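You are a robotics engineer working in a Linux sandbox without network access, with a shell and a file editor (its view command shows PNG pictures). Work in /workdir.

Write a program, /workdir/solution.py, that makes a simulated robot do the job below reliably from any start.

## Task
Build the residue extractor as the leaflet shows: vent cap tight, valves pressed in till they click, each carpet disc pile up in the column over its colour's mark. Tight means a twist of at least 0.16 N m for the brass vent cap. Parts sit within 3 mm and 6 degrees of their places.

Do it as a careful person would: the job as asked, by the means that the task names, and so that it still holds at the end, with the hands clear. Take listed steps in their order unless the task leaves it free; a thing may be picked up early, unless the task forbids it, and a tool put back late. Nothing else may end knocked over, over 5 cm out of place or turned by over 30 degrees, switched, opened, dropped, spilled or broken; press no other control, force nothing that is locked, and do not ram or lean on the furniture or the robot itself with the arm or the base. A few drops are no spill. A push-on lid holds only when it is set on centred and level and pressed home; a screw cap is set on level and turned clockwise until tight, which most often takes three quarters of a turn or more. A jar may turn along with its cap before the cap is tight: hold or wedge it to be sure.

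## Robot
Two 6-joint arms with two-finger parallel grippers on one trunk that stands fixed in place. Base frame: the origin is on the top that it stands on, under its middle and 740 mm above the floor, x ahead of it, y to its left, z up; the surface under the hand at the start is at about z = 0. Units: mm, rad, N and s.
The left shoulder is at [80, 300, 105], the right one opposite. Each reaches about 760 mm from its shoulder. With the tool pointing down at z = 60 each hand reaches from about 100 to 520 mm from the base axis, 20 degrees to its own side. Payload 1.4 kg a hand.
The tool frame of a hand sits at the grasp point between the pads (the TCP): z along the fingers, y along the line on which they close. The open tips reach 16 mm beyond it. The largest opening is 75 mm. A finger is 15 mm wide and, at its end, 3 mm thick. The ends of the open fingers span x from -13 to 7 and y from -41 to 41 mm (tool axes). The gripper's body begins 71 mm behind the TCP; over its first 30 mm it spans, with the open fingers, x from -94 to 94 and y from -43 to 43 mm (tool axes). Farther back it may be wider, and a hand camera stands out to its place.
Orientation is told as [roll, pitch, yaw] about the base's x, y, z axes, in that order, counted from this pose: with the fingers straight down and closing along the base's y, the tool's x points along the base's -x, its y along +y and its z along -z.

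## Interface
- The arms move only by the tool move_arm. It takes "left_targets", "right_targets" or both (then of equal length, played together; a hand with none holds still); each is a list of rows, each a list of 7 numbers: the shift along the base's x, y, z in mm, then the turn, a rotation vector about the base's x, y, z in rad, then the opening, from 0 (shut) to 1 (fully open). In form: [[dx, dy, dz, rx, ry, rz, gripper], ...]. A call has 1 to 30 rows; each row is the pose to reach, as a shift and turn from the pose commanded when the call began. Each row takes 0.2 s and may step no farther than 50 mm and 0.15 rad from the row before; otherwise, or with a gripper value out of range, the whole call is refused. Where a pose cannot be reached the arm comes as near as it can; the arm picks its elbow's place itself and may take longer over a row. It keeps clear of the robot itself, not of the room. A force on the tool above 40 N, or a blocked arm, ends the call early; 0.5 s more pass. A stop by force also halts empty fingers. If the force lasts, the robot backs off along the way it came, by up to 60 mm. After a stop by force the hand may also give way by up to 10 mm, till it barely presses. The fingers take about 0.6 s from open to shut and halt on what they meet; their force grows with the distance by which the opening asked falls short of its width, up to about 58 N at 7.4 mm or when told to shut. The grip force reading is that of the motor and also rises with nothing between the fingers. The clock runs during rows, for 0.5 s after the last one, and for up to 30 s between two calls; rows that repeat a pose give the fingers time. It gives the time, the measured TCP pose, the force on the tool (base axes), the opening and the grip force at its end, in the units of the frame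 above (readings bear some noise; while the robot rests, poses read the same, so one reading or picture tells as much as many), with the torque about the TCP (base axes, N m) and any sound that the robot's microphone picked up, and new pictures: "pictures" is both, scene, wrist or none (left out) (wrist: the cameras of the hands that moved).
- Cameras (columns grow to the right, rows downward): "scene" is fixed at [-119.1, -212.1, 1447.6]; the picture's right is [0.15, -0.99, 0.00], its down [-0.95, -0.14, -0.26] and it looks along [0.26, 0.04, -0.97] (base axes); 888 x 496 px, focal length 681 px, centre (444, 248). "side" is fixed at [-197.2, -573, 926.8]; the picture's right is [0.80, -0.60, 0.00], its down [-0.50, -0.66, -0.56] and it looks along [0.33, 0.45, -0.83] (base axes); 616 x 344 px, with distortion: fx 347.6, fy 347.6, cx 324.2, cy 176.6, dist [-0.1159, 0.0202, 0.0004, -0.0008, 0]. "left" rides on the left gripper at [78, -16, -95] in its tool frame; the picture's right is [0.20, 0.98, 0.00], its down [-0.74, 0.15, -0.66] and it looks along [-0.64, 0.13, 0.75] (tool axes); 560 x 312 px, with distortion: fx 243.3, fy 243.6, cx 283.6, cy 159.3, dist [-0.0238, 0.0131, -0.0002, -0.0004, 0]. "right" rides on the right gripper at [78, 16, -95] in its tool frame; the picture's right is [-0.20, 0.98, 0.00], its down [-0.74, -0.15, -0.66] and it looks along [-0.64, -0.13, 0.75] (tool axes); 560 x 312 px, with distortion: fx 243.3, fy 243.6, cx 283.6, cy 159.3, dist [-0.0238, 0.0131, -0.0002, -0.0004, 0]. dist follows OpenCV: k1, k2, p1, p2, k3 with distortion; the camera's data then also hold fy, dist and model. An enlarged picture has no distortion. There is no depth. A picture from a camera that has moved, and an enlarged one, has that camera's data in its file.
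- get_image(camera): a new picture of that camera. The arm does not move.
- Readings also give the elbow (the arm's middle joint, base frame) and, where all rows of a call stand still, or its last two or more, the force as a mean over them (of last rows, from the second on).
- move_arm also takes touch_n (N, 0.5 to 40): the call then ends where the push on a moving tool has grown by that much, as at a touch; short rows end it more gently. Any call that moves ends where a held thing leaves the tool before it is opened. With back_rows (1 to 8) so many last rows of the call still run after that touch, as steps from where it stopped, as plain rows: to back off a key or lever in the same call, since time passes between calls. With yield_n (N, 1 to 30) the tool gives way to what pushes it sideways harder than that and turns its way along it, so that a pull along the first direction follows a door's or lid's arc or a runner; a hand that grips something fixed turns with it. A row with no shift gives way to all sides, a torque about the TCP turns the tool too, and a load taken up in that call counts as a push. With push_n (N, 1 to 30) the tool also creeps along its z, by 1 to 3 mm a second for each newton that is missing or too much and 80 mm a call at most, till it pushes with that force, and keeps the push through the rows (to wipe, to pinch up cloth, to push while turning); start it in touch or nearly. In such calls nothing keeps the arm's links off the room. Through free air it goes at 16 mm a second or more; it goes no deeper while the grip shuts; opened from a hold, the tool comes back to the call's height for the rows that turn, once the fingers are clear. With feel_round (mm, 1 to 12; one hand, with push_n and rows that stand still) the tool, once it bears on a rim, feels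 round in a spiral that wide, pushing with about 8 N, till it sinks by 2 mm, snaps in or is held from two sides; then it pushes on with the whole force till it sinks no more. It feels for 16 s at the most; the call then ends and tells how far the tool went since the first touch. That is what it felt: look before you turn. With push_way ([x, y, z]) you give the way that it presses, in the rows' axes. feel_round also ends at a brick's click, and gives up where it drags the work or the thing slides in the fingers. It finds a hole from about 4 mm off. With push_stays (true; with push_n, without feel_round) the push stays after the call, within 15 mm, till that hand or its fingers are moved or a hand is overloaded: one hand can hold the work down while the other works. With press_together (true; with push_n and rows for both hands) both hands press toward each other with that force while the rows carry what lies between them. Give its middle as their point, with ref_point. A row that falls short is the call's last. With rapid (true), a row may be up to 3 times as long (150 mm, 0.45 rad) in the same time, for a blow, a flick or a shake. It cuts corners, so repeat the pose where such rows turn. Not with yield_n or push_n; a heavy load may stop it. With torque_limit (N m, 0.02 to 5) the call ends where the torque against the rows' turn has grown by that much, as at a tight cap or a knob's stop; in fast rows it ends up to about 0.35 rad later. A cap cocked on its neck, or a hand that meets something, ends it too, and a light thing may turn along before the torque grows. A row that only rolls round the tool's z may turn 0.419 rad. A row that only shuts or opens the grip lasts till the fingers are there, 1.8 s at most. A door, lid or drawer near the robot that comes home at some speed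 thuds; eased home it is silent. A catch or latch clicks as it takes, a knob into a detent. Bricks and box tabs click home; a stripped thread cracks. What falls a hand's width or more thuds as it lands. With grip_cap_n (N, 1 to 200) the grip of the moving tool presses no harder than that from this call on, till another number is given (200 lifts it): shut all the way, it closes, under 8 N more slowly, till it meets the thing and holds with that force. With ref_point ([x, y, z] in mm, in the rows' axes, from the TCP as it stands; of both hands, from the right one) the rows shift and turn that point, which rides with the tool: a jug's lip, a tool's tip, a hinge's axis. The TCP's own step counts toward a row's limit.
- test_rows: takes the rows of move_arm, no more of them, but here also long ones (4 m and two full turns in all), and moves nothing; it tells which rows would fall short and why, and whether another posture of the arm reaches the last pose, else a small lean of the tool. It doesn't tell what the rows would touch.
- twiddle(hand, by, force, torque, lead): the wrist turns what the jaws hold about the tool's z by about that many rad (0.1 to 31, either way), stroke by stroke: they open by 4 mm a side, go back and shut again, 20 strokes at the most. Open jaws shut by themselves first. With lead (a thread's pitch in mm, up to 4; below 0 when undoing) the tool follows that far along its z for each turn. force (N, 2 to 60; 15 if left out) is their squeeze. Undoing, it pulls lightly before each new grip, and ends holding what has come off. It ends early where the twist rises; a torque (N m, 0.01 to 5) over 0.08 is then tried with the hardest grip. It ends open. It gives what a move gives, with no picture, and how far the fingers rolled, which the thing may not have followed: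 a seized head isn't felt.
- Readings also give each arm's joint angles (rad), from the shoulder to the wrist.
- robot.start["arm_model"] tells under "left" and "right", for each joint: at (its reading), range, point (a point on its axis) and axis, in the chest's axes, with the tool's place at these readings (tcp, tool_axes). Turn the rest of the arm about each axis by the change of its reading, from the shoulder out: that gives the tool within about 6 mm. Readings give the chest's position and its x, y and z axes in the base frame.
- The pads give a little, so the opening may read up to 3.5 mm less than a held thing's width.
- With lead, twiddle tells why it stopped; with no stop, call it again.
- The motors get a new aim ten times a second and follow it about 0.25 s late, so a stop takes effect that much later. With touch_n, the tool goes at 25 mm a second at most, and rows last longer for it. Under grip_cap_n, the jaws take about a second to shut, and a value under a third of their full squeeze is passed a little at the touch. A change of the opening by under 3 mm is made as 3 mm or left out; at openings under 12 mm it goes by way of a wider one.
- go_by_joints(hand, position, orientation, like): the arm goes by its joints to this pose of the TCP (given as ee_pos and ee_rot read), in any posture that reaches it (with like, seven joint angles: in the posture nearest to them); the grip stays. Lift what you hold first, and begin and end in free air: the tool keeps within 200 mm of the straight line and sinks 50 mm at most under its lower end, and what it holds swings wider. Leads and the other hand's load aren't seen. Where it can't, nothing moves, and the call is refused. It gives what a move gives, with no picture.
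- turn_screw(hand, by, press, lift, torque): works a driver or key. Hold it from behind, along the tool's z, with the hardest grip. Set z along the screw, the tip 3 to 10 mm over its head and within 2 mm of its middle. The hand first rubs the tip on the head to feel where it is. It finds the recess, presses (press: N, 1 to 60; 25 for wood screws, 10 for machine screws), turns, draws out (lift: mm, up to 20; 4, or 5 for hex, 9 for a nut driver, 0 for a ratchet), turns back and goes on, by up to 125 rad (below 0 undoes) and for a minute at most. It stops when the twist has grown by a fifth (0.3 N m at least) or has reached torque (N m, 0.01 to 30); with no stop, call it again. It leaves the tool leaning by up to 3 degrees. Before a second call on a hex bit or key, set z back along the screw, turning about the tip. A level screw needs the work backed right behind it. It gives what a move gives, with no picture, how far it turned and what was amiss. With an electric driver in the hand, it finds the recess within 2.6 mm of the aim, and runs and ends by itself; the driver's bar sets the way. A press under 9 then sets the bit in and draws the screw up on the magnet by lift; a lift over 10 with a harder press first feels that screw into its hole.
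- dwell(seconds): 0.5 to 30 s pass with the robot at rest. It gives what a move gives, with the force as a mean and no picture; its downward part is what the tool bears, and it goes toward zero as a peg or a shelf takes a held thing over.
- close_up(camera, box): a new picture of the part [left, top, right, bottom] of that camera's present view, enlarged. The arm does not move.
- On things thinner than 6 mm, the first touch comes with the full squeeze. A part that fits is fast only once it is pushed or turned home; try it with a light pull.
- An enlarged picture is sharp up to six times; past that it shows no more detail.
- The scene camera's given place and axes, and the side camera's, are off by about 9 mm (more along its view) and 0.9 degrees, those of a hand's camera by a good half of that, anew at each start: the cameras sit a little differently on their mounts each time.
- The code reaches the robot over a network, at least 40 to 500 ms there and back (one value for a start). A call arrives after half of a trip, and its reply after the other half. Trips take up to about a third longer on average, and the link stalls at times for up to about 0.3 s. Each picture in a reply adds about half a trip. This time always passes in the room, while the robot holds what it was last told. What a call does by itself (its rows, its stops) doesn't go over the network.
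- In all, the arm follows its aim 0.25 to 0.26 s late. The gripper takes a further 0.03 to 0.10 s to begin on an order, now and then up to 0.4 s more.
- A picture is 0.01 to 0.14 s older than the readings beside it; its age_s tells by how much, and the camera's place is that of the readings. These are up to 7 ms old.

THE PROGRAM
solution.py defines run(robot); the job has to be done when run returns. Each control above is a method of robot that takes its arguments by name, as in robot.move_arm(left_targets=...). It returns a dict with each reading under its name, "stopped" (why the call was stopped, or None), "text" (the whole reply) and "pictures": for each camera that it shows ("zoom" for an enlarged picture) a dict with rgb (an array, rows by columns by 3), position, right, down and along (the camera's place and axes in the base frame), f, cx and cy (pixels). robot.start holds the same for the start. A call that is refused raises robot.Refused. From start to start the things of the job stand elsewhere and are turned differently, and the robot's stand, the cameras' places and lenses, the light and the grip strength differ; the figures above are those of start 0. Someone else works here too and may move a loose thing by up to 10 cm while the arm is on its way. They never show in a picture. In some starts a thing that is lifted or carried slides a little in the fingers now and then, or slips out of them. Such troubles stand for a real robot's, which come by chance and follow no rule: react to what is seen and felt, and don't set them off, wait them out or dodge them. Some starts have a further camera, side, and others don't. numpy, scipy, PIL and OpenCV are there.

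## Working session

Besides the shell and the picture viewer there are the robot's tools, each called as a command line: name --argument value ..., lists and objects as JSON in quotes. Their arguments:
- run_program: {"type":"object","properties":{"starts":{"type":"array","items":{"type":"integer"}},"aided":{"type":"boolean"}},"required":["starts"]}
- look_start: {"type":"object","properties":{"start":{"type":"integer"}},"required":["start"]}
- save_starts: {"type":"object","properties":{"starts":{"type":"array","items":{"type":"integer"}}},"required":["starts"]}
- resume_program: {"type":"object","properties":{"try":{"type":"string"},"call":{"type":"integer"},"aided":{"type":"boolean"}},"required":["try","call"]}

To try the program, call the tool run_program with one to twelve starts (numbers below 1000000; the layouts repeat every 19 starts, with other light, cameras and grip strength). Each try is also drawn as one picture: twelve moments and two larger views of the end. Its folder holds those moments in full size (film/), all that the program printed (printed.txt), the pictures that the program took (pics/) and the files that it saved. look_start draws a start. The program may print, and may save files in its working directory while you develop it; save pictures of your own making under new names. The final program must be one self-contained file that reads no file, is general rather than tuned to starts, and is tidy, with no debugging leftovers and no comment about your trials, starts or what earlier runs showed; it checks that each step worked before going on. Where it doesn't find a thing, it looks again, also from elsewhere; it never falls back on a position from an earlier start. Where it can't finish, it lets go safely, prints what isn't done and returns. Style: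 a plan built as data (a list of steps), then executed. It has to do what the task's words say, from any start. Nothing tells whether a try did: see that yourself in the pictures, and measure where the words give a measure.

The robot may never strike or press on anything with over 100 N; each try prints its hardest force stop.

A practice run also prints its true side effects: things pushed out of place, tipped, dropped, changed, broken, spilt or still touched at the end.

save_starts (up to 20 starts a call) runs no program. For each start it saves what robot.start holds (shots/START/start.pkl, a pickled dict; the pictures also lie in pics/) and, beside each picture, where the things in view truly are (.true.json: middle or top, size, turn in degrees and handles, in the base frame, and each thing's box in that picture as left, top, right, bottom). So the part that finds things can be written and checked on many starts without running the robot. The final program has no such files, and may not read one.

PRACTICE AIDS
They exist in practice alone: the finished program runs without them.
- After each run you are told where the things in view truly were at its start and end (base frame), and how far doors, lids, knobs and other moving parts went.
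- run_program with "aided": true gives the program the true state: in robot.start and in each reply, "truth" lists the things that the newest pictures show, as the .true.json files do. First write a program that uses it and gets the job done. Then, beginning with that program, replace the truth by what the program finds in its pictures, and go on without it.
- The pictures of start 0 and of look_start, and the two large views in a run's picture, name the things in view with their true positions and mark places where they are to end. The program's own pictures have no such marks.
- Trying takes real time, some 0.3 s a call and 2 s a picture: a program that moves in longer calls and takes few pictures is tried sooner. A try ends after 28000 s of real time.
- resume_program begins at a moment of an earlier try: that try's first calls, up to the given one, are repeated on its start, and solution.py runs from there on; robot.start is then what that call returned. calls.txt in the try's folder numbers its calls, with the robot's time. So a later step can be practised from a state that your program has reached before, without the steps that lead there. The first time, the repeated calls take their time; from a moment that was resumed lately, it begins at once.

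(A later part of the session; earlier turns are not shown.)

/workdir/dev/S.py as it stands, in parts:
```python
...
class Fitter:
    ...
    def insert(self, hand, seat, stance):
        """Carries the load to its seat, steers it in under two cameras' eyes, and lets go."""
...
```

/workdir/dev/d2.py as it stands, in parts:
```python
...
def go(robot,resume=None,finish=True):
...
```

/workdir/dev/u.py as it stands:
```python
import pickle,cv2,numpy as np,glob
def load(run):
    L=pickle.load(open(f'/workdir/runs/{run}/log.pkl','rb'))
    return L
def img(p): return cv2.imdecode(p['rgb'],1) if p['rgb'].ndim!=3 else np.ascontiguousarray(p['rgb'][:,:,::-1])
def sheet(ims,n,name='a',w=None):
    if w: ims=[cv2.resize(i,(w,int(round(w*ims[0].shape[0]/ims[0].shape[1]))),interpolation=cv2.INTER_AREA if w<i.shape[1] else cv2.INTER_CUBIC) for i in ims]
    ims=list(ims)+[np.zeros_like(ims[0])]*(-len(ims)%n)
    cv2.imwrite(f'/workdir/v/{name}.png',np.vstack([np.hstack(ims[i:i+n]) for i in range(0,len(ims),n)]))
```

```bash
cd /workdir/src; cat p11_carry.py p12_work.py
```

```text
# ------------------------------------------------------ planning grips and carries

@dataclass(frozen=True)
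class Hold:
    """A place on a part's axis where the pads can bear, and how the tool may lean there."""
    width: float
    span: tuple
    heights: tuple
    leans: range
    depths: tuple = (12.5, 9.0)
    spin: float = 0.0
    cost: float = 0.0


HOLDS = {
    "cap": [Hold(27.4, (0, 15), (10,), range(-144, 150, 8)), Hold(27.4, (0, 15), (5,), range(112, 250, 8))],
    "vial": [Hold(22, (0, 56), (50, 45), range(-56, 100, 8))],
    "valve": [Hold(19, (11, 34), (27, 23), range(-96, 140, 8))],
    "column": [Hold(28.8, (54.6, CUP_RIM), (60.5,), range(-96, 140, 8))],
    "disc": [Hold(19.5, (0, 13), (10, 7), range(-144, 150, 8), (13.5, 11.5)),
             Hold(20.9, (0, 13), (4.5, 2.5), range(112, 250, 8), (13.5, 11.5))],
    "rack": [Hold(5.6, (30, 61.7), (53,), range(-32, 48, 8), (9.0,), spin=np.pi / 2),
             Hold(26.8, (30, 61.7), (53,), range(-32, 48, 8), (9.0,), cost=0.6)],
    "lid": [Hold(27.6, (13.5, 27.7), (22, 24), range(-32, 48, 8), (12.5, 10.5))],
}
STEADY_TILTS = {"valve": (90,), "column": (82,), "vial": (0,), "disc": (0, 90), "cap": (0, 90)}
TRIP_COST, MOST_TRIPS, LIFT = 1.5, 3, 30.0


@dataclass
class Grip:
    """The tool's pose in the frame of the part that it holds, at a height on the part's axis."""
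    pose: np.ndarray
    width: float
    height: float
    cost: float = 0.0

    @property
    def lean(self):
        return angle_between(self.pose[:3, 2], -UP)

    def load(self, thing):
        return carry_balls(inverse(self.pose), thing.shape.balls)


def pad_contact(tool, hold):
    """The length of the held axis that lies on the pads, allowing for a miss."""
    x, _, z = carry(inverse(tool), np.outer(np.arange(*hold.span, 0.5), UP)).T
    return min(0.5 * np.sum((z + dz < FINGER_TIP) & (z + dz > -8) & (x + dx < FINGER_FRONT)
                            & (x + dx > np.maximum(finger_back(z + dz), -13)))
               for dx, dz in ((1.2, 0), (-1.2, 0), (0, 1.2)))


@lru_cache(maxsize=None)
def grips_of(kind):
    grips, solids = [], SHAPES[kind].solids
    for hold in HOLDS[kind]:
        for height, lean, depth in itertools.product(hold.heights, hold.leans, hold.depths):
            pad = (max(-3, (FINGER_FRONT + finger_back(depth)) / 2), 0, depth)
            tool = (frame(UP * height) @ turn(2, hold.spin) @ turn(1, -math.radians(lean))
                    @ frame(axes=FINGERS_DOWN) @ inverse(frame(pad)))
            body = np.vstack([finger_balls(round(hold.width + 8)), palm_balls(1), palm_balls(-1)])
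            contact = pad_contact(tool, hold)
            if contact >= 3.5 and solids.clearance(carry_balls(tool, body)) > 1:
                grips.append(Grip(tool, hold.width, height, hold.cost + 0.08 * max(0, 12 - contact)))
    return grips


def equivalents(kind, pose):
    """The poses in which a part fills the same place; of a lying one, some have their y level."""
    if kind not in RESTING_TILTS:
        return pose @ np.array([turn(2, 0), turn(2, np.pi)])
    if abs(pose[2, 2]) < 0.97:
        pose = pose @ turn(2, math.atan2(pose[2, 1], pose[2, 0]))
    spins = range(0, 360, 15) if abs(pose[2, 2]) > 0.5 else (0, 15, 165, 180, 195, 345)
    return pose @ np.array([turn(2, math.radians(spin)) for spin in spins])


def turned_like(kind, pose, model):
    """Among the poses that fill the same place as a part's, the one turned most like a model."""
    if kind in RESTING_TILTS:
        return frame(pose[:3, 3], swing(model[:3, 2], pose[:3, 2]) @ model[:3, :3])
    return pose if pose[:3, 0] @ model[:3, 0] > 0 else pose @ turn(2, np.pi)


@dataclass
class Stance:
    """The tool at a part, the height from which it comes down, and the fingers' opening."""
    cost: float = math.inf
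    tool: np.ndarray = None
    part: np.ndarray = None
    rise: float = 0.0
    opening: float = 0.0

    @property
    def above(self):
        return shifted(self.tool, UP * self.rise)

    def raised(self, space, load=None):
        return replace(self, rise=space.headroom(self.tool, self.opening, load, self.rise))


class Berth:
    """The ways in which one arm can hold a part at a place, and come straight up off it.

    The place is a list of poses, any of which will do at its price. The cost
    of a grip is a lower bound until its stance has been worked out.
    """

    def __init__(self, space, grips, poses, prices=0.0, rise=LIFT, gaps=(8.0, 4.0)):
        self.space, self.grips, self.poses, self.rise, self.gaps = space, grips, poses, rise, gaps
        self.tools = poses @ np.array([grip.pose for grip in grips])[:, None]
        joints, above = (solve_joints(space.side, shifted(self.tools, UP * height)) for height in (0, rise))
        self.rough = np.maximum(posture_cost(joints), posture_cost(above)) + prices
        tips = finger_balls(round(grips[-1].width + 2 * gaps[-1]))[:20] + [0, 0, 0, 0.8]
        balls = np.vstack([tips, palm_balls(space.side) + [0, 0, 0, 2]])
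        lowest = (self.tools[..., 2, :3] @ balls[:, :3].T - balls[:, 3]).min(-1) + self.tools[..., 2, 3]
        self.rough[(lowest < 0) | (np.abs(above - joints).max(-1) > 1.0)] = math.inf
        self.costs, self.stances = self.rough.min(1), {}

    def stance(self, index):
        if index not in self.stances:
            best = Stance()
            for pose in np.argsort(self.rough[index])[:40]:
                for rank, gap in enumerate(self.gaps):
                    cost = self.rough[index, pose] + 0.5 * rank
                    if cost < best.cost - 0.15:
                        stance = Stance(cost, self.tools[index, pose], self.poses[pose], self.rise,
                                        self.grips[index].width + 2 * gap)
                        stance.cost += 3.0 * crowding(self.space, stance)
                        best = stance if stance.cost < best.cost else best
            self.stances[index], self.costs[index] = best, best.cost
        return self.stances[index]

    def ban(self, index):
        self.stances[index], self.costs[index] = Stance(), math.inf


def crowding(space, stance, least=0.8):
    """From 0 with ample room around the way down to 1 with none; infinite if it is blocked."""
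    path = solve_joints(space.side, np.array([shifted(stance.tool, UP * height)
                                              for height in (0, *spaced([0], [stance.rise], 12)[:, 0])]))
    if joint_room(path).min() < 0:
        return math.inf
    room = 9.0
    for joints in path:
        room = space.clearance(joints, stance.opening, limit=room, floor=False)
        if room < least:
            return math.inf
    near_body = min(space.gaps(joints, stance.opening)[2] for joints in path[[0, -1]]) < 24
    if near_body and not space.hand.permits(path[::-1], stance.opening):
        return math.inf
    return (1 - room / 9) ** 2


def free_spots(cell, kind, count=10, away=()):
    """Places on the bare table, among the known things, at which a part can be set down."""
    solids = Solids.join([STAND] + [thing.solids for thing in cell.things if not thing.held])
    spots = SPOTS[norm(SPOTS - [280, 0, 0], axis=1) < 560]
    room = np.min([solids.heights(spots + UP * z).max(0).min(0) for z in (4, 40)], axis=0) - SHAPES[kind].radius
    known = ConvexHull([thing.centre[:2] for thing in cell.things]).equations
    outside = np.maximum(0, (spots[:, :2] @ known[:, :2].T + known[:, 2]).max(1))
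    costs = np.abs(spots - [280, 0, 0]) @ [1 / 300, 1 / 250, 0] - np.minimum(room, 50) / 25 + outside / 40
    costs[(room < 10) | (outside > 90)] = math.inf
    for point in away:
        costs[norm(spots[:, :2] - point[:2], axis=1) < 90 + SHAPES[kind].radius] = math.inf
    found = []
    while len(found) < count and costs.min() < math.inf:
        found.append(spots[np.argmin(costs)])
        costs[norm(spots - found[-1], axis=1) < 70] = math.inf
    return found


def shelves(cell, kind, away=()):
    """Where a part can be left on the table: how it rests, and poses and prices for letting go."""
    found = []
    for spot, tilt in itertools.product(free_spots(cell, kind, away=away), STEADY_TILTS.get(kind, (0,))):
        leans, risk = (0, -5, 5, -10, 10) if tilt else (0,), 0.6 if tilt and kind in ("disc", "cap") else 0.0
        for yaw in np.arange(8 if tilt else 1 if kind in RESTING_TILTS else 4) * np.pi / 4:
            poses = [equivalents(kind, shifted(resting(kind, tilt + lean, yaw), spot)) for lean in leans]
            found.append((poses[0], np.vstack(poses), np.repeat(np.abs(leans) / 12 + risk, len(poses[0]))))
    return found


@dataclass
class Trip:
    """One hand's trip with a part, which ends at its goal or, short of that, on the table."""
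    hand: Hand
    thing: Thing
    grip: Grip
    take: Stance
    put: Stance
    final: bool


class Relay:
    """Finds how the hands get one of some like parts to a goal, if need be by way of the table.

    The goal makes berths of a space and the grips; without one, any free place will do.
    """

    def __init__(self, cell, things, goal=None, away=()):
        self.cell, self.things, self.goal, self.away = cell, things, goal, away
        self.kind, self.grips = things[0].kind, grips_of(things[0].kind)
        self.spaces = [self.space(hand, things if len(things) == 1 else ()) for hand in cell.hands]
        self.takes = [[Berth(self.space(hand, [thing]), self.grips, equivalents(self.kind, thing.pose))
                       for thing in things] for hand in cell.hands]
        self.puts = [[goal(space, self.grips)] if goal else [] for space in self.spaces]

    def space(self, hand, without):
        return Space(self.cell, hand, without, postures=[self.cell.parking(self.cell.other(hand))])

    def first_trip(self):
        cost, trip = self.search() if self.goal else (math.inf, None)
        if cost > TRIP_COST + 3.5:
            for rests, poses, prices in shelves(self.cell, self.kind, self.away):
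                for space, takes, puts in zip(self.spaces, self.takes, self.puts):
                    takes.append(Berth(space, self.grips, rests))
                    puts.append(Berth(space, self.grips, poses, prices, gaps=(6.0, 3.0)))
            cost, trip = self.search()
        return trip

    def cheapest(self):
        """The cheapest legs by the costs known so far, each as hand, grip and two berths."""
        takes, puts = (np.array([[berth.costs for berth in row] for row in rows]) for rows in (self.takes, self.puts))
        sources, goals = len(self.things), 1 if self.goal else puts.shape[1]
        reached = np.r_[np.zeros(sources), np.full(takes.shape[1] - sources, math.inf)]
        trail = []
        for _ in range(MOST_TRIPS if self.goal else 1):
            held = reached[:, None] + takes
            total = held.min(1, keepdims=True) + puts + [grip.cost + TRIP_COST for grip in self.grips]
            reached = np.r_[np.full(sources, math.inf), total.min((0, 2))[goals:]]
            trail.append((held, total))
        del trail[1 + int(np.argmin([total[:, :goals].min() for _, total in trail])):]
        place = int(np.argmin(trail[-1][1].min((0, 2))[:goals]))
        cost, legs = trail[-1][1][:, place].min(), []
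        for held, total in reversed(trail) if cost < math.inf else ():
            hand, grip = np.unravel_index(np.argmin(total[:, place]), total[:, place].shape)
            origin = int(np.argmin(held[hand, :, grip]))
            legs.insert(0, (hand, grip, self.takes[hand][origin], self.puts[hand][place]))
            place = origin - sources + goals
        return cost, legs

    def search(self):
        """The cost of the best relay that holds up to a closer check, and its first trip."""
        best, detours = (math.inf, None), 0
        for _ in range(1500):
            bound, legs = self.cheapest() if self.puts[0] else (math.inf, [])
            cost = sum(TRIP_COST + self.grips[grip].cost + take.stance(grip).cost + put.stance(grip).cost
                       for _, grip, take, put in legs) if legs else math.inf
            best = min(best, (cost, legs), key=lambda item: item[0])
            if best[0] > bound + 0.3:
                continue
            if not best[1] or detours > 10:
                break
            side, index, take, put = best[1][0]
            trip = self.trip(side, index, take, put, bool(self.goal) and len(best[1]) == 1)
            blocked = self.blocked_berth(trip, take, put)
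            if not blocked:
                return best[0], trip
            blocked.ban(index)
            best, detours = (math.inf, None), detours + 1
        return math.inf, None

    def trip(self, side, index, take, put, final):
        thing, grip = self.things[self.takes[side].index(take)], self.grips[index]
        stances = [berth.stance(index).raised(take.space, grip.load(thing)) for berth in (take, put)]
        return Trip(self.cell.hands[side], thing, grip, *stances, final)

    def blocked_berth(self, trip, take, put):
        """The berth, if any, to which there is no path through the air."""
        hand, load = trip.hand, trip.grip.load(trip.thing)
        start, end = (solve_joints(hand.side, stance.above) for stance in (trip.take, trip.put))
        if self.space(hand, ()).route(hand.joints, start, max(hand.opening, trip.take.opening)) is None:
            return take
        return put if take.space.route(start, end, trip.grip.width, load) is None else None
# ------------------------------------------------------------ handling the parts

SQUEEZES = {"rack": 45, "lid": 50, "disc": 10}
IN_FINGERS = [1.2, 0.4, 1.2, 0.015, 0.05, 0.015]
SLIDE = [2.0, 0.1, 2.0, 0.005, 0.06, 0.005]


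class Porter:
    """Picks parts up and sets them down, and gets the hands out of trouble."""

    def __init__(self, scout):
        self.scout, self.cell, self.source = scout, scout.cell, None

    def look(self, names, things, points, margin=12.0):
        """Fits things in enlarged pictures of some points, and returns those that were seen."""
        views = [self.cell.zoom(name, points, margin) for name in names]
        return {thing for view in views for thing in things if self.cell.observe(view, thing)}

    def reach(self, hand, thing, grip, stance):
        """Brings the open fingers down around a part, and returns its pose as the grip takes it."""
        cell = self.cell
        cell.park(cell.other(hand))
        cell.travel(hand, solve_joints(hand.side, stance.above), stance.opening)
        if thing.parent:
            cell.take_bearings(cell.picture(hand.name))
            self.look([hand.name], [thing.parent, thing], thing.points, 25)
        else:
            self.scout.recheck(hand, thing)
        part = turned_like(thing.kind, thing.pose, stance.part)
        change = twist_between(stance.part, part, thing.centre)
        stance = replace(stance, tool=part @ grip.pose)
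        if thing not in cell.things or norm(change[:3]) > 20 or norm(change[3:]) > 0.3:
            raise Trouble(f"the {thing.kind} is no longer where it was")
        if crowding(Space(cell, hand, [thing]), stance, 0.0) == math.inf or self.lowest(stance) < -0.5:
            raise Trouble(f"there is no room for the fingers at the {thing.kind}")
        hand.glide(hand.line(stance.above, stance.tool))
        return self.centre_on(hand, thing, grip, part)

    @staticmethod
    def lowest(stance):
        balls = carry_balls(stance.tool, finger_balls(round(stance.opening)))
        return (balls[:, 2] - balls[:, 3]).min()

    def centre_on(self, hand, thing, grip, part):
        """Steers the fingers, which are around a part already, to their exact place on it."""
        def miss():
            place = hand.pose[:3, 3]
            return place, twist_between(hand.pose, turned_like(thing.kind, thing.pose, part) @ grip.pose, place)

        points = thing.points if thing.small else carry(hand.pose, [(0, 45, 25), (0, -45, 25), (0, 0, -10)])
        if thing not in self.look([hand.name], [thing], points):
            self.look([hand.name], [thing], points, 40)
        if norm(miss()[1][:3]) > 8:
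            raise Trouble(f"the fingers have missed the {thing.kind}")
        hand.steer(miss, np.diag([1.2, 1.2, 1.0, 25, 25, 25]))
        return turned_like(thing.kind, thing.pose, part)

    def pinch(self, hand, thing, grip, squeeze):
        hand.set_fingers(0, squeeze)
        if not -5 < hand.opening - grip.width < 3:
            raise Trouble(f"the fingers did not close on the {thing.kind} as they should")

    def pick(self, trip):
        hand, thing, grip = trip.hand, trip.thing, trip.grip
        part = self.reach(hand, thing, grip, trip.take)
        self.pinch(hand, thing, grip, SQUEEZES.get(thing.kind, 20))
        local, self.source = inverse(hand.pose) @ part, None if thing.parent else part
        hold, across = carry(local, UP * grip.height), local[:3, :3] @ grip.pose[:3, 1]
        centring = np.r_[0, -hold[1], 0, rotation_vector(swing(across, [0, 1, 0]))]
        thing.put(hand.pose @ nudged(local, centring, hold), IN_FINGERS, hand.wrist)
        hand.load, hand.load_width = thing, grip.width
        hand.glide(hand.line(shifted(hand.pose, UP * trip.take.rise)), hold=1)

    def bring(self, hand, stance):
        """Carries the load to above a stance, and allows for its having slid on the way."""
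        self.cell.travel(hand, solve_joints(hand.side, stance.above))
        if hand.opening < hand.load_width - 6:
            raise Trouble(f"the {hand.load.kind} has slipped out of the fingers")
        self.cell.filter.loosen(hand.load.slot, SLIDE)

    def move_load(self, hand, goal, **options):
        """Moves the load in a straight line to a pose."""
        tool = turned_like(hand.load.kind, goal, hand.load.pose) @ inverse(hand.load.local)
        hand.glide(hand.line(tool, step=6.0), **options)

    def let_go(self, hand, stance):
        hand.set_fingers(stance.opening)
        hand.load, hand.load_width = None, 0.0

    def withdraw(self, hand, rise):
        hand.glide(hand.line(shifted(hand.pose, UP * rise)), hold=2)

    def set_down(self, hand, stance):
        cell, thing = self.cell, hand.load
        self.bring(hand, stance)
        cell.take_bearings(cell.picture(hand.name))
        self.look([hand.name], [thing], thing.points)
        self.move_load(hand, shifted(stance.part, -UP), free=False)
        self.let_go(hand, stance)
        thing.put(*settled(thing))
        self.withdraw(hand, stance.rise)
        self.scout.confirm(hand.name, thing, SURE_MERIT)

    def set_aside(self, hand):
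        """Puts the load back or on a free place, held as it is; failing that, lets go just over one."""
        cell, thing = self.cell, hand.load
        cell.park(cell.other(hand))
        grip, space = Grip(inverse(thing.local), hand.load_width, 0.0), Space(cell, hand)
        places = [(poses, prices) for _, poses, prices in shelves(cell, thing.kind)]
        if self.source is not None:
            places.append((equivalents(thing.kind, self.source), 0.3))
        for height in (0, 8, 20):
            berths = [Berth(space, [grip], shifted(poses, UP * height), prices, gaps=(6.0, 3.0))
                      for poses, prices in places]
            stances = [berth.stance(0) for berth in sorted(berths, key=lambda berth: berth.costs[0])[:20]]
            for stance in sorted((each for each in stances if each.cost < math.inf), key=lambda each: each.cost)[:6]:
                stance = stance.raised(space, hand.load_balls)
                if space.route(hand.joints, solve_joints(hand.side, stance.above), grip.width, hand.load_balls):
                    return self.set_down(hand, stance)
        raise Trouble(f"there is no place to put the {thing.kind} down")

    def back_off(self, hand):
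        """Raises a hand till it and its load are clear of everything."""
        rise = Space(self.cell, hand).headroom(hand.pose, hand.opening, hand.load_balls)
        if rise:
            hand.glide(hand.line(shifted(hand.pose, UP * rise)), free=False)

    def write_off(self, hand):
        """Notes that the load is gone, most likely to somewhere under the hand."""
        thing, hand.load, hand.load_width = hand.load, None, 0.0
        thing.put(*settled(thing))
        self.scout.forget(thing)
        self.scout.doubt(thing.centre, 80)

    def recover(self):
        """Leaves both hands empty and clear of everything."""
        for hand in self.cell.hands:
            if hand.load:
                hand.set_fingers(0)
            if hand.load and hand.opening < max(hand.load_width - 6, 2):
                self.write_off(hand)
            if not hand.load and hand.grip == 0:
                hand.set_fingers(hand.opening + 12)
            self.back_off(hand)
        for hand in self.cell.hands:
            if hand.load:
                self.set_aside(hand)


def settled(thing):
    """The pose in which a part would come to rest on the table under it, and its sigmas."""
    pose, place = thing.pose, thing.centre * [1, 1, 0]
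    tilt = min(RESTING_TILTS.get(thing.kind, (0,)),
               key=lambda tilt: abs(tilt - math.degrees(angle_between(pose[:3, 2], UP))))
    x, y, _ = pose[:3, 2 if tilt % 180 else 0]
    return shifted(resting(thing.kind, tilt, math.atan2(y, x)), place), [3, 3, 0.25, 0.015, 0.015, 0.08]
```

```bash
cd /workdir/src; cat p13_fit.py p14_plan.py
```

```text
# ---------------------------------------------------------------- assembling

HOVER, NEAR = 14.0, 3.0
TWIST_WANTED, FREE_TWIST = 0.22, 0.1


@dataclass(frozen=True)
class Seat:
    """Where a part goes: in at a point of the part in another seat, or of the base.

    The fingers let go at one depth under that point, and the part sits within a range of depths.
    """
    kind: str
    on: "Seat"
    entry: tuple
    let_go: float
    depths: tuple
    push: float = 0.0
    pile: str = None

    def rests_on(self, other):
        return self == other or bool(self.on) and self.on.rests_on(other)


class Fitter:
    """Puts the parts into their seats and fastens them."""

    def __init__(self, scout):
        self.scout, self.cell, self.porter = scout, scout.cell, Porter(scout)
        self.filled, self.fastened = {}, set()

    def supports(self, seat):
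        """The things under a seat, from the base upward."""
        return self.supports(seat.on) + [self.filled[seat.on]] if seat.on else self.cell.all_of("base")

    def entry(self, seat, depth=0.0):
        return self.supports(seat)[-1].pose @ frame(np.subtract(seat.entry, UP * depth))

    def placing(self, seat, thing):
        """How far a part is off the axis of its seat, how much it leans, and how deep it is in."""
        local = inverse(turned_like(seat.kind, self.entry(seat), thing.pose)) @ thing.pose
        return norm(local[:2, 3]), norm(rotation_vector(local[:3, :3])), -local[2, 3]

    def sits(self, seat, thing, depths):
        aside, lean, depth = self.placing(seat, thing)
        return aside < 2.5 and lean < (0.1 if thing.small else 0.035) and depths[0] < depth < depths[1]

    def vacate(self, seat):
        for other in [other for other in self.filled if other.rests_on(seat)]:
            thing = self.filled.pop(other)
            self.fastened.discard(other)
            if other != seat and thing in self.cell.things:
                self.scout.forget(thing)

    def candidates(self, seat):
        """The parts that could go into a seat; one that sits badly in it comes first."""
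        things = self.cell.all_of(seat.kind)
        if seat.pile:
            names = name_piles([thing.pile for thing in things])
            things = [thing for thing, name in zip(things, names) if name == seat.pile]
        things = [thing for thing in things if thing not in self.filled.values()]
        return [thing for thing in things if thing.parent] or things

    def install(self, seat):
        """Makes one trip toward getting a part into a seat."""
        if not self.candidates(seat):
            self.scout.complete()
        things = self.candidates(seat)
        if not things:
            raise Trouble(f"no {seat.kind} was found")
        poses = equivalents(seat.kind, self.entry(seat, seat.let_go))
        base = self.supports(seat)[0]
        in_tank = max(0.0, carry(base.pose, UP * TANK_RIM)[2] - self.entry(seat)[2, 3])
        rise = seat.let_go + HOVER + in_tank
        trip = Relay(self.cell, things, lambda space, grips: Berth(space, grips, poses, 0, rise, (5.0, 2.5))).first_trip()
        trip = trip or self.clearing_trip(things)
        self.porter.pick(trip)
        if trip.final:
            self.insert(trip.hand, seat, trip.put)
        else:
            self.porter.set_down(trip.hand, trip.put)

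    def clearing_trip(self, things):
        """A trip that takes a neighbour away from parts that cannot be got at."""
        def gap(other):
            return min(other.solids.clearance(carry_balls(thing.pose, thing.shape.balls), 90)
                       for thing in things if thing is not other)

        others = [other for other in self.cell.all_of(*HOLDS) if not other.parent and [other] != things]
        for other in sorted(others, key=gap)[:4]:
            trip = gap(other) < 90 and Relay(self.cell, [other], away=[thing.centre for thing in things]).first_trip()
            if trip:
                return trip
        for thing in things:
            self.scout.doubt(thing.centre, 40)
        raise Trouble(f"no way was found to bring a {things[0].kind} to its place")

    def watchers(self, hand, seat, stance):
        """Brings the free hand's camera to look at a seat from the side; names the cameras to use."""
        cell, helper, entry = self.cell, self.cell.other(hand), self.entry(seat)
        own = unit(hand.camera.pose[:3, 3] - entry[:3, 3])
        rim = hand.load.shape.balls[hand.load.shape.balls[:, 2] < 10, :3]
        targets = carry(entry, rim[::1 + len(rim) // 16] + UP * NEAR)
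        postures = [hand.joints, solve_joints(hand.side, stance.tool)]
        if cell.face(helper, targets, lambda joints, ways: 4 * (ways @ own) ** 2, postures):
            return [hand.name, helper.name]
        return [hand.name, *cell.fixed]

    def look_at(self, names, seat, thing, margin=12.0):
        points = np.vstack([thing.points, carry(self.entry(seat), [(16, 16, 0), (-16, -16, 0), (0, 0, -14)])])
        return self.porter.look(names, [*self.supports(seat)[-2:], thing], points, margin)

    def insert(self, hand, seat, stance):
        """Carries the load to its seat, steers it in under two cameras' eyes, and lets go."""
        cell, porter, thing, support = self.cell, self.porter, hand.load, self.supports(seat)[-1]
        porter.bring(hand, stance)
        names = self.watchers(hand, seat, stance)
        cell.filter.loosen(support.slot, np.multiply(support.sigmas, 0.3 if support.parent else 0))
        for name in names:
            cell.take_bearings(cell.picture(name))
        self.check_load(hand, names, seat, stance)
        if self.placing(seat, thing)[2] < -2 * HOVER:
            porter.move_load(hand, self.entry(seat, -HOVER))
        for _ in range(4):
            self.line_up(hand, names, seat)
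            if self.enter(hand, names, seat):
                break
            porter.move_load(hand, shifted(thing.pose, UP * 6), free=False)
            cell.filter.loosen(thing.slot, SLIDE)
        else:
            raise Trouble(f"the {seat.kind} would not go in")
        if seat.push:
            self.bear_down(hand, thing, [seat.push / 2, seat.push])
        elif seat.let_go > 5:
            porter.move_load(hand, self.entry(seat, seat.let_go), free=False)
        porter.let_go(hand, stance)
        depth = seat.let_go if seat.push else np.mean(seat.depths)
        spread = 0.04 if thing.small else 0.015
        thing.put(turned_like(seat.kind, self.entry(seat, depth), thing.pose), [1, 1, 3, spread, spread, 0.01], support)
        porter.withdraw(hand, max(stance.rise, 25))
        if not self.verify(names, seat, thing, seat.depths):
            raise Trouble(f"the {seat.kind} does not sit right")
        self.filled[seat] = thing

    def check_load(self, hand, names, seat, stance):
        """Checks that the right part is in the hand, held so that it can go in, and its seat is there."""
        thing, support = hand.load, self.supports(seat)[-1]
        seen = self.look_at(names, seat, thing, 25)
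        if support not in seen:
            raise Trouble(f"the {support.kind} was not seen under the {seat.kind}")
        if thing not in seen:
            raise Trouble(f"the {seat.kind} has shifted in the fingers")
        if seat.pile:
            self.scout.note_pile(self.cell.zoom(hand.name, thing.points, 40), thing)
            if thing not in self.candidates(seat):
                raise Trouble(f"the disc in the hand is not the {seat.pile} one")
        goal = turned_like(seat.kind, self.entry(seat, seat.let_go), thing.pose)
        space = Space(self.cell, hand, postures=[self.cell.parking(self.cell.other(hand))])
        if crowding(space, replace(stance, tool=goal @ inverse(thing.local), rise=seat.let_go + NEAR), -0.5) == math.inf:
            raise Trouble(f"the {seat.kind} has slid too far in the fingers")

    def shoulder_swing(self, hand):
        """The twist of the load's foot for each mm that the shoulder alone raises it."""
        twist = joint_twists(hand.side, hand.joints, hand.load.pose[:3, 3])[:, 1]
        return twist / twist[2], 1 / twist[2]

    def line_up(self, hand, names, seat):
        """Steers the load to just over its seat, from where the shoulder alone can lower it in."""
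        thing, swing_up = hand.load, self.shoulder_swing(hand)[0]

        def miss():
            entry, foot = turned_like(seat.kind, self.entry(seat), thing.pose), thing.pose[:3, 3]
            return foot, twist_between(thing.pose, nudged(entry, swing_up * NEAR, entry[:3, 3]), foot)

        tolerances = (0.35, 0.35, 1.3, 0.03, 0.03, 0.1) if thing.small else (0.35, 0.35, 1.3, 0.01, 0.01, 0.004)
        scales = (np.eye(6) - np.outer(swing_up - np.eye(6)[2], np.eye(6)[2])) / np.c_[tolerances].T
        for _ in range(6):
            hand.steer(miss, scales)
            self.look_at(names, seat, thing)
            if np.abs(scales @ miss()[1]).max() < 1.4:
                break

    def enter(self, hand, names, seat):
        """Lowers the load into the mouth of its seat, and looks whether it went in."""
        thing = hand.load
        drop = min(seat.let_go + 1, 5.0) - self.placing(seat, thing)[2]
        goal = hand.joints - np.eye(6)[1] * drop * self.shoulder_swing(hand)[1]
        hand.glide(spaced(hand.joints, goal, 0.008), free=False)
        self.cell.filter.loosen(thing.slot, np.multiply(SLIDE, 0.5))
        hand.wrist.loosen()
        self.look_at(names, seat, thing)
        aside, lean, depth = self.placing(seat, thing)
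        return depth > (0.6 if seat.push else 2.0) and aside < 2 and lean < (0.12 if thing.small else 0.04)

    def bear_down(self, hand, thing, forces):
        """Pushes a gripped part down with growing force, till it clicks or the last force is reached."""
        cell, joints = self.cell, hand.joints
        rest, foot = hand.rest_aim, carry(inverse(hand.pose), thing.pose[:3, 3])
        per_newton, last, cell.sounds = hand.bias(joints, -UP, foot), 0.0, ""
        for force in forces:
            hand.send([rest + per_newton * level for level in ((last + force) / 2, force, force)])
            last = force
            if "snap" in cell.sounds or "click" in cell.sounds:
                break
        hand.send([rest + per_newton * last * share for share in (1.1, 1.1, 0.7, 0.3)])
        hand.send([hand.rest_aim])

    def verify(self, names, seat, thing, depths):
        """Looks, if need be from other sides, whether a part sits in its seat."""
        cell, seen = self.cell, False
        for attempt in range(3):
            if attempt:
                hand = self.scout.visit(thing.centre, thing.sights[-3:])
                names = [hand.name] if hand else cell.fixed
                cell.filter.loosen(thing.slot, [0.5, 0.5, 2, 0.02, 0.02, 0.005])
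            if thing in self.look_at(names, seat, thing, 20):
                seen = True
                if self.sits(seat, thing, depths):
                    return True
        if not seen:
            self.scout.forget(thing)
        return False

    def check_fastened(self, hand, seat, depths):
        """Counts a part as fastened if it is as deep as that takes it; else checks that it still sits."""
        thing = self.filled[seat]
        if self.verify([hand.name], seat, thing, depths):
            self.fastened.add(seat)
            return
        if thing not in self.cell.things or not self.sits(seat, thing, seat.depths):
            self.vacate(seat)
        raise Trouble(f"the {seat.kind} is not home")

    def press_home(self, seat):
        """Grips a valve from above and pushes it down till it clicks."""
        cell, thing, choices = self.cell, self.filled[seat], []
        grips = [grip for grip in grips_of(seat.kind) if grip.lean < 1]
        for hand in cell.hands:
            space = Space(cell, hand, [thing], postures=[cell.parking(cell.other(hand))])
            berth = Berth(space, grips, equivalents(seat.kind, thing.pose), 0, 30.0, (7.0, 4.0))
            costs = berth.costs + [grip.cost + 4 * grip.lean ** 2 for grip in grips]
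            choices += [(costs[index] - berth.rough[index].min() + berth.stance(index).cost, hand, grips[index],
                         berth.stance(index)) for index in np.argsort(costs)[:6] if costs[index] < math.inf]
        cost, hand, grip, stance = min(choices, key=lambda choice: choice[0], default=(math.inf, *[None] * 3))
        if cost == math.inf:
            raise Trouble("no hand can get over the valve")
        self.porter.reach(hand, thing, grip, stance)
        self.porter.pinch(hand, thing, grip, 60)
        self.bear_down(hand, thing, (6, 12, 18, 22, 25, 28, 31))
        hand.set_fingers(stance.opening)
        home = turned_like(seat.kind, self.entry(seat, VALVE_SPIGOT), thing.pose)
        thing.put(home, [0.5, 0.5, 3, 0.02, 0.02, 0.01], thing.parent)
        self.porter.withdraw(hand, stance.rise)
        self.check_fastened(hand, seat, (VALVE_SPIGOT - 1.8, VALVE_SPIGOT + 3))

    def best_stroke(self, cap):
        """The hand, grip and turns of the cap (clockwise) for the longest stroke with little lean."""
        cell, best = self.cell, (-math.inf, None, None, None)
        angles = np.arange(0, -4 * np.pi, -np.pi / 24)
        spins = np.array([turn(2, angle) for angle in angles])
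        for grip, hand in itertools.product(sorted(grips_of("cap"), key=lambda grip: grip.lean), cell.hands):
            penalty = 2 * grip.lean + grip.cost
            if grip.lean > 1 or 3.3 - penalty < best[0]:
                continue
            space = Space(cell, hand, [cap], postures=[cell.parking(cell.other(hand))])
            tools = frame(cap.pose[:3, 3]) @ spins @ grip.pose
            joints, above = (solve_joints(hand.side, shifted(tools, UP * height)) for height in (0, 25))
            good = (joint_room(joints) > 0.2) & (joint_room(above) > 0.05)
            good[good] = [space.clearance(each, grip.width + 14) > 3 for each in joints[good]]
            for first in np.flatnonzero(good[:48]):
                count = min(26, int(np.argmin(np.r_[good[first:], False])))
                score = count * np.pi / 24 - penalty - posture_cost(joints[first:first + count]).mean()
                if count > 4 and score > best[0]:
                    best = (score, hand, grip, spins[first:first + count])
        if not best[1]:
            raise Trouble("no hand can turn the cap")
        return best[1:]

    def screw_tight(self, seat):
        """Turns the cap stroke by stroke, till the twist has grown enough and the pads slip on it."""
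        cell, porter, cap = self.cell, self.porter, self.filled[seat]
        hand, grip, spins = self.best_stroke(cap)
        start = frame(cap.pose[:3, 3]) @ spins[0]
        stance = Stance(0.0, start @ grip.pose, start, 25.0, grip.width + 14)
        porter.reach(hand, cap, grip, stance)
        twists, turned = [], 0.0
        while not twists or twists[-1] - min(FREE_TWIST, np.median(twists[:-1] or FREE_TWIST)) < TWIST_WANTED:
            if turned > 50:
                raise Trouble("the cap does not get tight")
            porter.pinch(hand, cap, grip, 28 + 0.7 * max(0.0, turned - 25))
            twists.append(self.stroke(hand, cap, grip, spins))
            turned += len(spins) * np.pi / 24
            hand.set_fingers(stance.opening)
            cell.filter.loosen(cap.slot, [0.1, 0.1, 1.0, 0.01, 0.01, 0])
            hand.glide(solve_joints(hand.side, frame(cap.pose[:3, 3]) @ spins[::-1] @ grip.pose))
            self.look_at([hand.name], seat, cap, 25)
            porter.centre_on(hand, cap, grip, start)
        porter.withdraw(hand, stance.rise)
        self.check_fastened(hand, seat, (9.5, 13))

    def stroke(self, hand, cap, grip, spins):
        """One clockwise stroke under a light push. Returns the twist (N m) toward its end."""
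        path, twists = solve_joints(hand.side, frame(cap.pose[:3, 3]) @ spins @ grip.pose), []
        for piece in np.split(path[1:], [len(path) // 2]):
            hand.glide(piece, hold=2, free=False, force=-3 * UP, relax=False)
            rates = np.linalg.solve(joint_twists(hand.side, hand.joints, cap.centre), np.r_[0, 0, 0, -UP])
            lag = hand.aim - hand.wrist.joints - np.where(rates > 0, hand.leads[1], hand.leads[0])
            twists.append(float(lag * hand.STIFFNESS @ rates) / 1000)
        hand.send([hand.rest_aim])
        return max(twists)
# ------------------------------------------------------------------- the job

MOST_TROUBLES, MOST_TRIES = 40, 12


@dataclass(frozen=True)
class Step:
    """A skill of the fitter, to be used on a seat till it is filled or, for fastening, fast."""
    title: str
    skill: object
    seat: Seat

    def is_done(self, fitter):
        return self.seat in (fitter.filled if self.skill is Fitter.install else fitter.fastened)


def make_plan(marks):
    """The leaflet's steps in their order, for the colours that are marked at the stations."""
    cap = Seat("cap", None, STUB, 9, (5, 13))
    rack = Seat("rack", None, (0, 0, TANK_RIM), TANK_RIM - DECK + 1, (70, 74.5))
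    vials = [Seat("vial", rack, (x, 0, RACK_RIM), 15, (19, 24)) for x in STATIONS]
    lid = Seat("lid", None, (0, 0, TANK_RIM), LID_LIP + 1, (5, 10))
    valves = [Seat("valve", lid, (x, 0, PORT_TOP), 3, (1, 14), push=6) for x in STATIONS]
    columns = [Seat("column", valve, (0, 0, VALVE_TOP), 13, (10.5, 15.5)) for valve in valves]
    discs = [Seat("disc", column, (0, 0, CUP_RIM), 3.5, (9, 14), pile=mark) for column, mark in zip(columns, marks)]
    plan = [Step("set the vent cap on", Fitter.install, cap), Step("screw the vent cap tight", Fitter.screw_tight, cap),
            Step("put the rack into the tank", Fitter.install, rack)]
    plan += [Step(f"put vial {n} into the rack", Fitter.install, vial) for n, vial in enumerate(vials, 1)]
    plan += [Step("put the lid on", Fitter.install, lid)]
    for n, valve in enumerate(valves, 1):
        plan += [Step(f"set valve {n} on its port", Fitter.install, valve),
                 Step(f"press valve {n} home", Fitter.press_home, valve)]
    plan += [Step(f"put column {n} into its valve", Fitter.install, column) for n, column in enumerate(columns, 1)]
    return plan + [Step(f"put the {disc.pile} disc into its column", Fitter.install, disc) for disc in discs]


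class Job:
    """Works through the plan, and after any trouble tidies up, looks again and goes on."""

    def __init__(self, robot):
        self.cell = Cell(robot)
        self.scout = Scout(self.cell)
        self.fitter = Fitter(self.scout)
        self.plan, self.tries, self.troubles, self.tidy = [], {}, 0, True

    def open_steps(self):
        return [step for step in self.plan if not step.is_done(self.fitter)]

    def advance(self):
        """Does the next thing that is due, and tells whether there is any sense in going on."""
        if not self.tidy:
            self.fitter.porter.recover()
            self.tidy = True
        if not self.plan:
            self.scout.survey()
            self.plan = make_plan(self.scout.read_marks())
        if self.scout.unsettled:
            self.scout.complete()
        step = next(iter(self.open_steps()), None)
        self.tries[step] = self.tries.get(step, 0) + 1
        if step is None or self.tries[step] > MOST_TRIES:
            return False
        step.skill(self.fitter, step.seat)
        return True

    def work(self):
        while self.troubles < MOST_TROUBLES:
            try:
                if not self.advance():
                    break
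            except Trouble as trouble:
                print("Trouble:", trouble)
                self.troubles, self.tidy = self.troubles + 1, False

    def finish(self):
        """Empties the hands, parks the arms and says what is left undone."""
        for action in (self.fitter.porter.recover, *(partial(self.cell.park, hand) for hand in self.cell.hands)):
            try:
                action()
            except Trouble as trouble:
                print("Trouble:", trouble)
        left = [step.title for step in self.open_steps()] if self.plan else ["the whole job"]
        print("Not done: " + "; ".join(left) if left else "The extractor is built.")


def run(robot):
    job = Job(robot)
    try:
        job.work()
    finally:
        job.finish()
```

```bash
cd /workdir/dev; python build.py; cat > /workdir/solution.py <<'E'
import sys; sys.path.insert(0,'/workdir/dev')
import d2
d2.S.MOST_TROUBLES=4
def run(robot): d2.go(robot)
E
cat d1.py; cat build.py; cat ../src/p5_body.py
```

```text
import pickle,cv2,numpy as np,glob,time,json,os,traceback,functools
import S
from S import *
from u import sheet
cv2.setNumThreads(1)
np.set_printoptions(suppress=True,linewidth=200,precision=2)
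TAP=None
def fmt(x):
    if isinstance(x,(float,np.floating)): return f'{x:.2f}'
    if isinstance(x,S.Thing): return f'{x.kind}@{x.centre.round().astype(int).tolist()}'.replace(' ','')
    if isinstance(x,S.Hand): return x.name
    if isinstance(x,np.ndarray): return str(x.round(2)) if x.size<=7 else (f'T{x[:3,3].round(1)}z{x[:3,2].round(2)}' if x.shape==(4,4) else f'<{x.shape}>')
    if isinstance(x,(list,tuple)): return '['+' '.join(map(fmt,x[:8]))+']'
    if isinstance(x,(str,int,bool,type(None),np.bool_,np.integer)): return str(x)
    return '<'+type(x).__name__+'>'
def say(*a):
    s=' '.join(map(fmt,a))
    if TAP: print(f'[{TAP.n} {TAP.t:.0f}s]',s,file=TAP.out)
    else: print(s)
S.say=say
def draw(v,items,scale=1,im=None):
    if im is None: im=cv2.resize(np.ascontiguousarray(v.image[:,:,::-1]),None,fx=scale,fy=scale,interpolation=cv2.INTER_CUBIC)
    for it in items:
        sh,T=it[:2]; col=it[2] if len(it)>2 else (0,0,255); bl=it[3] if len(it)>3 else NOTHING
        for p in Trace(v,sh,T,bl,4/scale**.5,2000).pixels: cv2.circle(im,tuple(np.round(((p+.5)*scale-.5)*16).astype(int)),7,col,-1,cv2.LINE_AA,4)
    return im
def label(im,s,y=16,col=(0,255,255)):
    cv2.putText(im,s,(4,y),0,.5,(0,0,0),3); cv2.putText(im,s,(4,y),0,.5,col,1); return im
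def truthpose(t):
    n=t['name'].split()[-1]; c=np.array(t['centre']); R=turn(2,np.radians(t['yaw']))
    if n=='valve' or t['tilt']: R=R@turn(1,np.radians(t['tilt']))
    return n,frame(c)@R@frame([0,0,-t['size'][2]/2])
def truth_of(layout): return json.load(open(f'/workdir/shots/{layout%19}/pics/000_scene.true.json'))['things']
class Tap:
    def __init__(s,robot):
        global TAP; TAP=s; s.r=robot; s.start=robot.start; s.Refused=robot.Refused; s.n=0; s.k=0; s.t=0; s.log=[]; s.truth=robot.start.get('truth')
        for d in ('dbg','snap'): os.makedirs(d,exist_ok=True)
        s.out=open('out.txt','w',buffering=1); s.t0=time.time()
    def __getattr__(s,m):
        def f(**k):
            r=getattr(s.r,m)(**k); s.n+=1; s.t=r.get('time_s',s.t); s.last=r; s.log.append((m,k,{a:b for a,b in r.items() if a!='pictures'}))
            if r.get('truth'): s.truth=r['truth']
            ex=[l for l in r['text'].split('\n') if not l.startswith(('left','right','time_s','chest','head pan'))] if m not in('close_up','get_image','test_rows') else []
            if r['stopped'] or ex: say('  !',m,r['stopped'],ex)
            return r
        return f
    def dump(s): say('cpu',time.process_time(),'wall',time.time()-s.t0); pickle.dump(s.log,open('log.pkl','wb'))
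S.View.__getstate__=lambda s:{k:v for k,v in s.__dict__.items() if k not in('image','smooth','levels','dbg')}
S.Cell.__getstate__=lambda s:{k:v for k,v in s.__dict__.items() if k!='robot'}
_pic=S.Cell.picture
def picture(self,name,box=None):
    v=_pic(self,name,box)
    if TAP:
        if not hasattr(TAP,'keep'): cv2.imwrite(f'dbg/{TAP.n:04d}.jpg',v.image[:,:,::-1])
        TAP.k+=1; pickle.dump((self,name,TAP.k),open(f'snap/{TAP.n:04d}.pkl','wb')); v.n=TAP.n; v.name=name
    return v
S.Cell.picture=picture
def rundir(run): return glob.glob(f'/workdir/runs/{run}*')[0]
def snap(run,n):
    d=rundir(run); c,name,k=pickle.load(open(f'{d}/snap/{n:04d}.pkl','rb')); f=sorted((f for f in glob.glob(f'{d}/pics/*.png') if '/000_' not in f),key=lambda f:int(f.split('/')[-1].split('_')[0]))[k-1]
    p=json.load(open(f[:-3]+'json')); p['rgb']=cv2.imread(f)[:,:,::-1]; v=View(p,c.lenses[name].camera); v.name=name; return c,v
def overlay(view,shape,pose,blockers,text,good):
    if not TAP or not hasattr(view,'n'): return
    if not hasattr(view,'dbg'): view.dbg=None; view.lab=0
    view.dbg=draw(view,[(shape,pose,(0,0,255) if good else (255,0,0),blockers)],728/view.size[0],view.dbg); view.lab+=1
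    label(view.dbg,f'{view.n} {text}',16*view.lab); cv2.imwrite(f'dbg/{view.n:04d}.jpg',view.dbg)
_fit=S.Cell.fit; _obs=S.Cell.observe; FITS=[]; STAT=[]
def fit(self,view,thing,*a,**k):
    f=_fit(self,view,thing,*a,**k); FITS.append(f); return f
def observe(self,view,thing,*a,**k):
    FITS.clear(); bl=self.blockers(view,[thing]); cam=view.camera.pose; r=_obs(self,view,thing,*a,**k); n=FITS[0]; w=FITS[-1]; f=w if r and r==w.merit and r!=n.merit else n
    STAT.append((thing.kind,r,f is not n,n.surprise,view.focal,getattr(view,'name','')))
    if f.count:
        overlay(view,thing.shape,view.camera.pose@inverse(cam)@f.pose,bl,f'{thing.kind} {f.merit:.2f} s{f.surprise:.0f}',r>0)
        say('      fit' if r else '      NOFIT',getattr(view,'name',''),thing.kind,f'm {n.merit:.2f}/{w.merit:.2f}{" WIDE" if f is not n else ""} n {f.count} sur {f.surprise:.0f} {1/f.grain:.1f}px',(f.twist*[1,1,1,57.3,57.3,57.3]).round(1))
    return r
S.Cell.fit=fit; S.Cell.observe=observe
def traced(cls,*names,indent='  ',result=False):
    for name in names:
        def wrap(fn,name=name):
            @functools.wraps(fn)
            def g(self,*a,**k):
                if not result: say(indent+name,*a,*k.values())
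                r=fn(self,*a,**k)
                if result: say(indent+name,*a,'->',r)
                return r
            return g
        setattr(cls,name,wrap(getattr(cls,name)))
_s=S.Scout.sightings
def sightings(self,view,kinds,spots):
    f=_s(self,view,kinds,spots)
    for x in sorted(f,key=lambda x:-x.merit)[:8]: overlay(view,SHAPES[x.kind],x.pose,NOTHING,f'{x.kind}? {x.merit:.2f}',x.merit>.48)
    if f: say('    sightings',*[f'{x.kind}{x.merit:.2f}@{carry(x.pose,SHAPES[x.kind].middle)[:2].round().astype(int).tolist()}'.replace(' ','') for x in sorted(f,key=lambda x:-x.merit)[:6]])
    return f
S.Scout.sightings=sightings
traced(S.Scout,'sweep','confirm','examine','inspect','visit'); traced(S.Cell,'face',result=True)
def compare(c,layout):
    for tt in truth_of(layout):
        k,p=truthpose(tt); t=min(c.all_of(k),key=lambda t:norm(t.centre-tt['centre']),default=None)
        if t is None: say('  MISSING',tt['name'],tt['centre']); continue
        e=t.centre-tt['centre']; a=np.degrees(angle_between(t.pose[:3,2],p[:3,2]))
        say('  BAD' if norm(e)>6 or a>8 else '  ok ',tt['name'],tt['centre'],tt['tilt'],'err',e.round(1),a,'conf',t.confirmed,tint_of(t.pile) if t.pile is not None else '')
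def start_number(): return int(os.getcwd().split('start')[-1].split('_')[0])

_ab=S.Filter.absorb
def absorb(self,node,camera,shape,fit,slack=1.):
    if slack>1: say('      group',len(shape.members),f'm {fit.merit:.2f} n {fit.count} sur {fit.surprise:.0f}',(fit.twist*[1,1,1,57.3,57.3,57.3]).round(1))
    return _ab(self,node,camera,shape,fit,slack)
S.Filter.absorb=absorb
traced(S.Scout,'forget')
import glob,sys
def source(): return '\n\n'.join(open(f).read() for f in sorted(glob.glob('/workdir/src/p*.py'),key=lambda f:int(f.split('/p')[-1].split('_')[0])))
if __name__=='__main__':
    open('/workdir/dev/S.py','w').write(source())
    if len(sys.argv)>1: open('/workdir/solution.py','w').write(source())
# ------------------------------------------------------- the robot's own body

FULL_OPENING = 75.0
FINGER_TIP, FINGER_FRONT = 15.5, 7.0


def finger_back(z):
    return np.interp(z, (-60, -50, -40, -20, 0, FINGER_TIP), (-96, -90, -66, -42, -20, -6))


def finger_thickness(z):
    return np.interp(z, (-60, -42, -12, FINGER_TIP), (27, 20, 7.7, 2.8))


@lru_cache(maxsize=64)
def finger_shape(opening):
    """The fingers as the hand's own camera sees them, in the tool frame."""
    tip, outer, knee = (5.8, 0.1, 14.3), (6.5, 2.8, 14.9), (6.6, 7.7, -13.4)
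    heel, waist = (-6.4, 0.1, 14), [(6.6, 1.4, -13.4), (-29.2, 0.7, -13.4), (-29.2, 5, -13.4)]
    root = list(itertools.product((7, -70), (3, 28), (-62,)))
    shape = Shape().box((-98, 12), (-43, 43), (-86, -61))
    for sign in (-1, 1):
        def placed(*corners):
            return (np.array(corners) + [0, opening / 2, 0]) * [1, sign, 1]
        shape.line(*placed((6.9, 19.7, -43), knee, outer, tip, heel, (-36.3, 0.8, -22)))
        shape.bulk(placed(tip, outer, knee, heel, (-6.4, 2.8, 14), *waist))
        shape.bulk(placed(knee, *waist, *root))
    return shape


@lru_cache(maxsize=64)
def finger_balls(opening):
    balls = []
    for z in (14, 11, 7.5, 3.5, -1, -6, -12, -19, -28, -38, -50):
        radius = finger_thickness(z) / 2
        back, front = finger_back(z) + radius, FINGER_FRONT - radius
        for x in (back, *spaced([back], [front], 2 * radius + 1)[:, 0]):
            balls += [(x, sign * (opening / 2 + radius), z, radius) for sign in (-1, 1)]
    return np.array(balls)


@lru_cache(maxsize=2)
def palm_balls(side):
    rail = [(x, y, -73, 16) for x in (-85, -64, -43, -22, -1) for y in (-31, -10, 10, 31)]
    motor = [(-44, 0, -105, 34), (-44, 0, -135, 34), (-86, 0, -98, 18), (-44, 0, -166, 40)]
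    stalk = [(x, -side * x / 5, -121, 14) for x in (-5, 15, 35, 55)]
    return np.array(rail + motor + stalk + [(84, -17 * side, -108, 22)], float)


def link_balls(frames):
    """Balls along the upper arm (first six) and the forearm."""
    upper = [(0, 0, 0, 48), (-4, 0, 50, 46)] + [(-4, 0, z, 38) for z in np.linspace(100, 264, 4)]
    fore = [(-60, 0, z, 38) for z in np.linspace(30, 245, 6)]
    return np.vstack([carry_balls(frames[1], np.array(upper)), carry_balls(frames[2], np.array(fore))])


def arm_balls(side, joints, opening):
    frames = joint_frames(side, joints)
    hand = np.vstack([palm_balls(side), finger_balls(round(opening))[::3] + [0, 0, 0, 4]])
    return np.vstack([link_balls(frames), carry_balls(frames[-1], hand)])


def ball_gap(one, other):
    apart = norm(one[:, None, :3] - other[:, :3], axis=2)
    return float((apart - one[:, 3:] - other[:, 3]).min())


def ball_solids(balls):
    """Solids that enclose the balls."""
    planes = np.repeat(Shape().box((-1, 1), (-1, 1), (-1, 1)).solids.planes, len(balls), axis=0)
    planes[..., 3] = -np.einsum("nfi,ni->nf", planes[..., :3], balls[:, :3]) - balls[:, 3:]
    return Solids(planes, balls * [1, 1, 1, 1.25], np.ones(len(balls), bool))


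def stand_shape():
    """The trunk, which leans back, and the turrets of the arms."""
    shape = Shape().turned((48, 0), (48, 32), (36, 32), (30, 105))
    for heights in ((100, 250), (250, 400), (400, 550), (550, 750)):
        shape.bulk([(x + 33 - z / 3, y, z) for x in (-22, 22) for y in (-22, 22) for z in heights])
    for side in SIDES.values():
        x, y, _ = arm_root(side)
        shape.turned((38, 0), (38, 50), (50, 60), (50, 145), at=(x, y))
    return shape


STAND = stand_shape().solids
KEEP_OUT = np.array([(60, 300 * side + y, 36.5, 42) for side in SIDES.values() for y in range(-72, 73, 24)]
                    + [(32 * math.cos(angle), 32 * math.sin(angle), 30, 30) for angle in np.arange(0, 6.2, 0.7)]
                    + [(0.38 * (72 - z), 0, z, 35) for z in range(60, 480, 30)])
```

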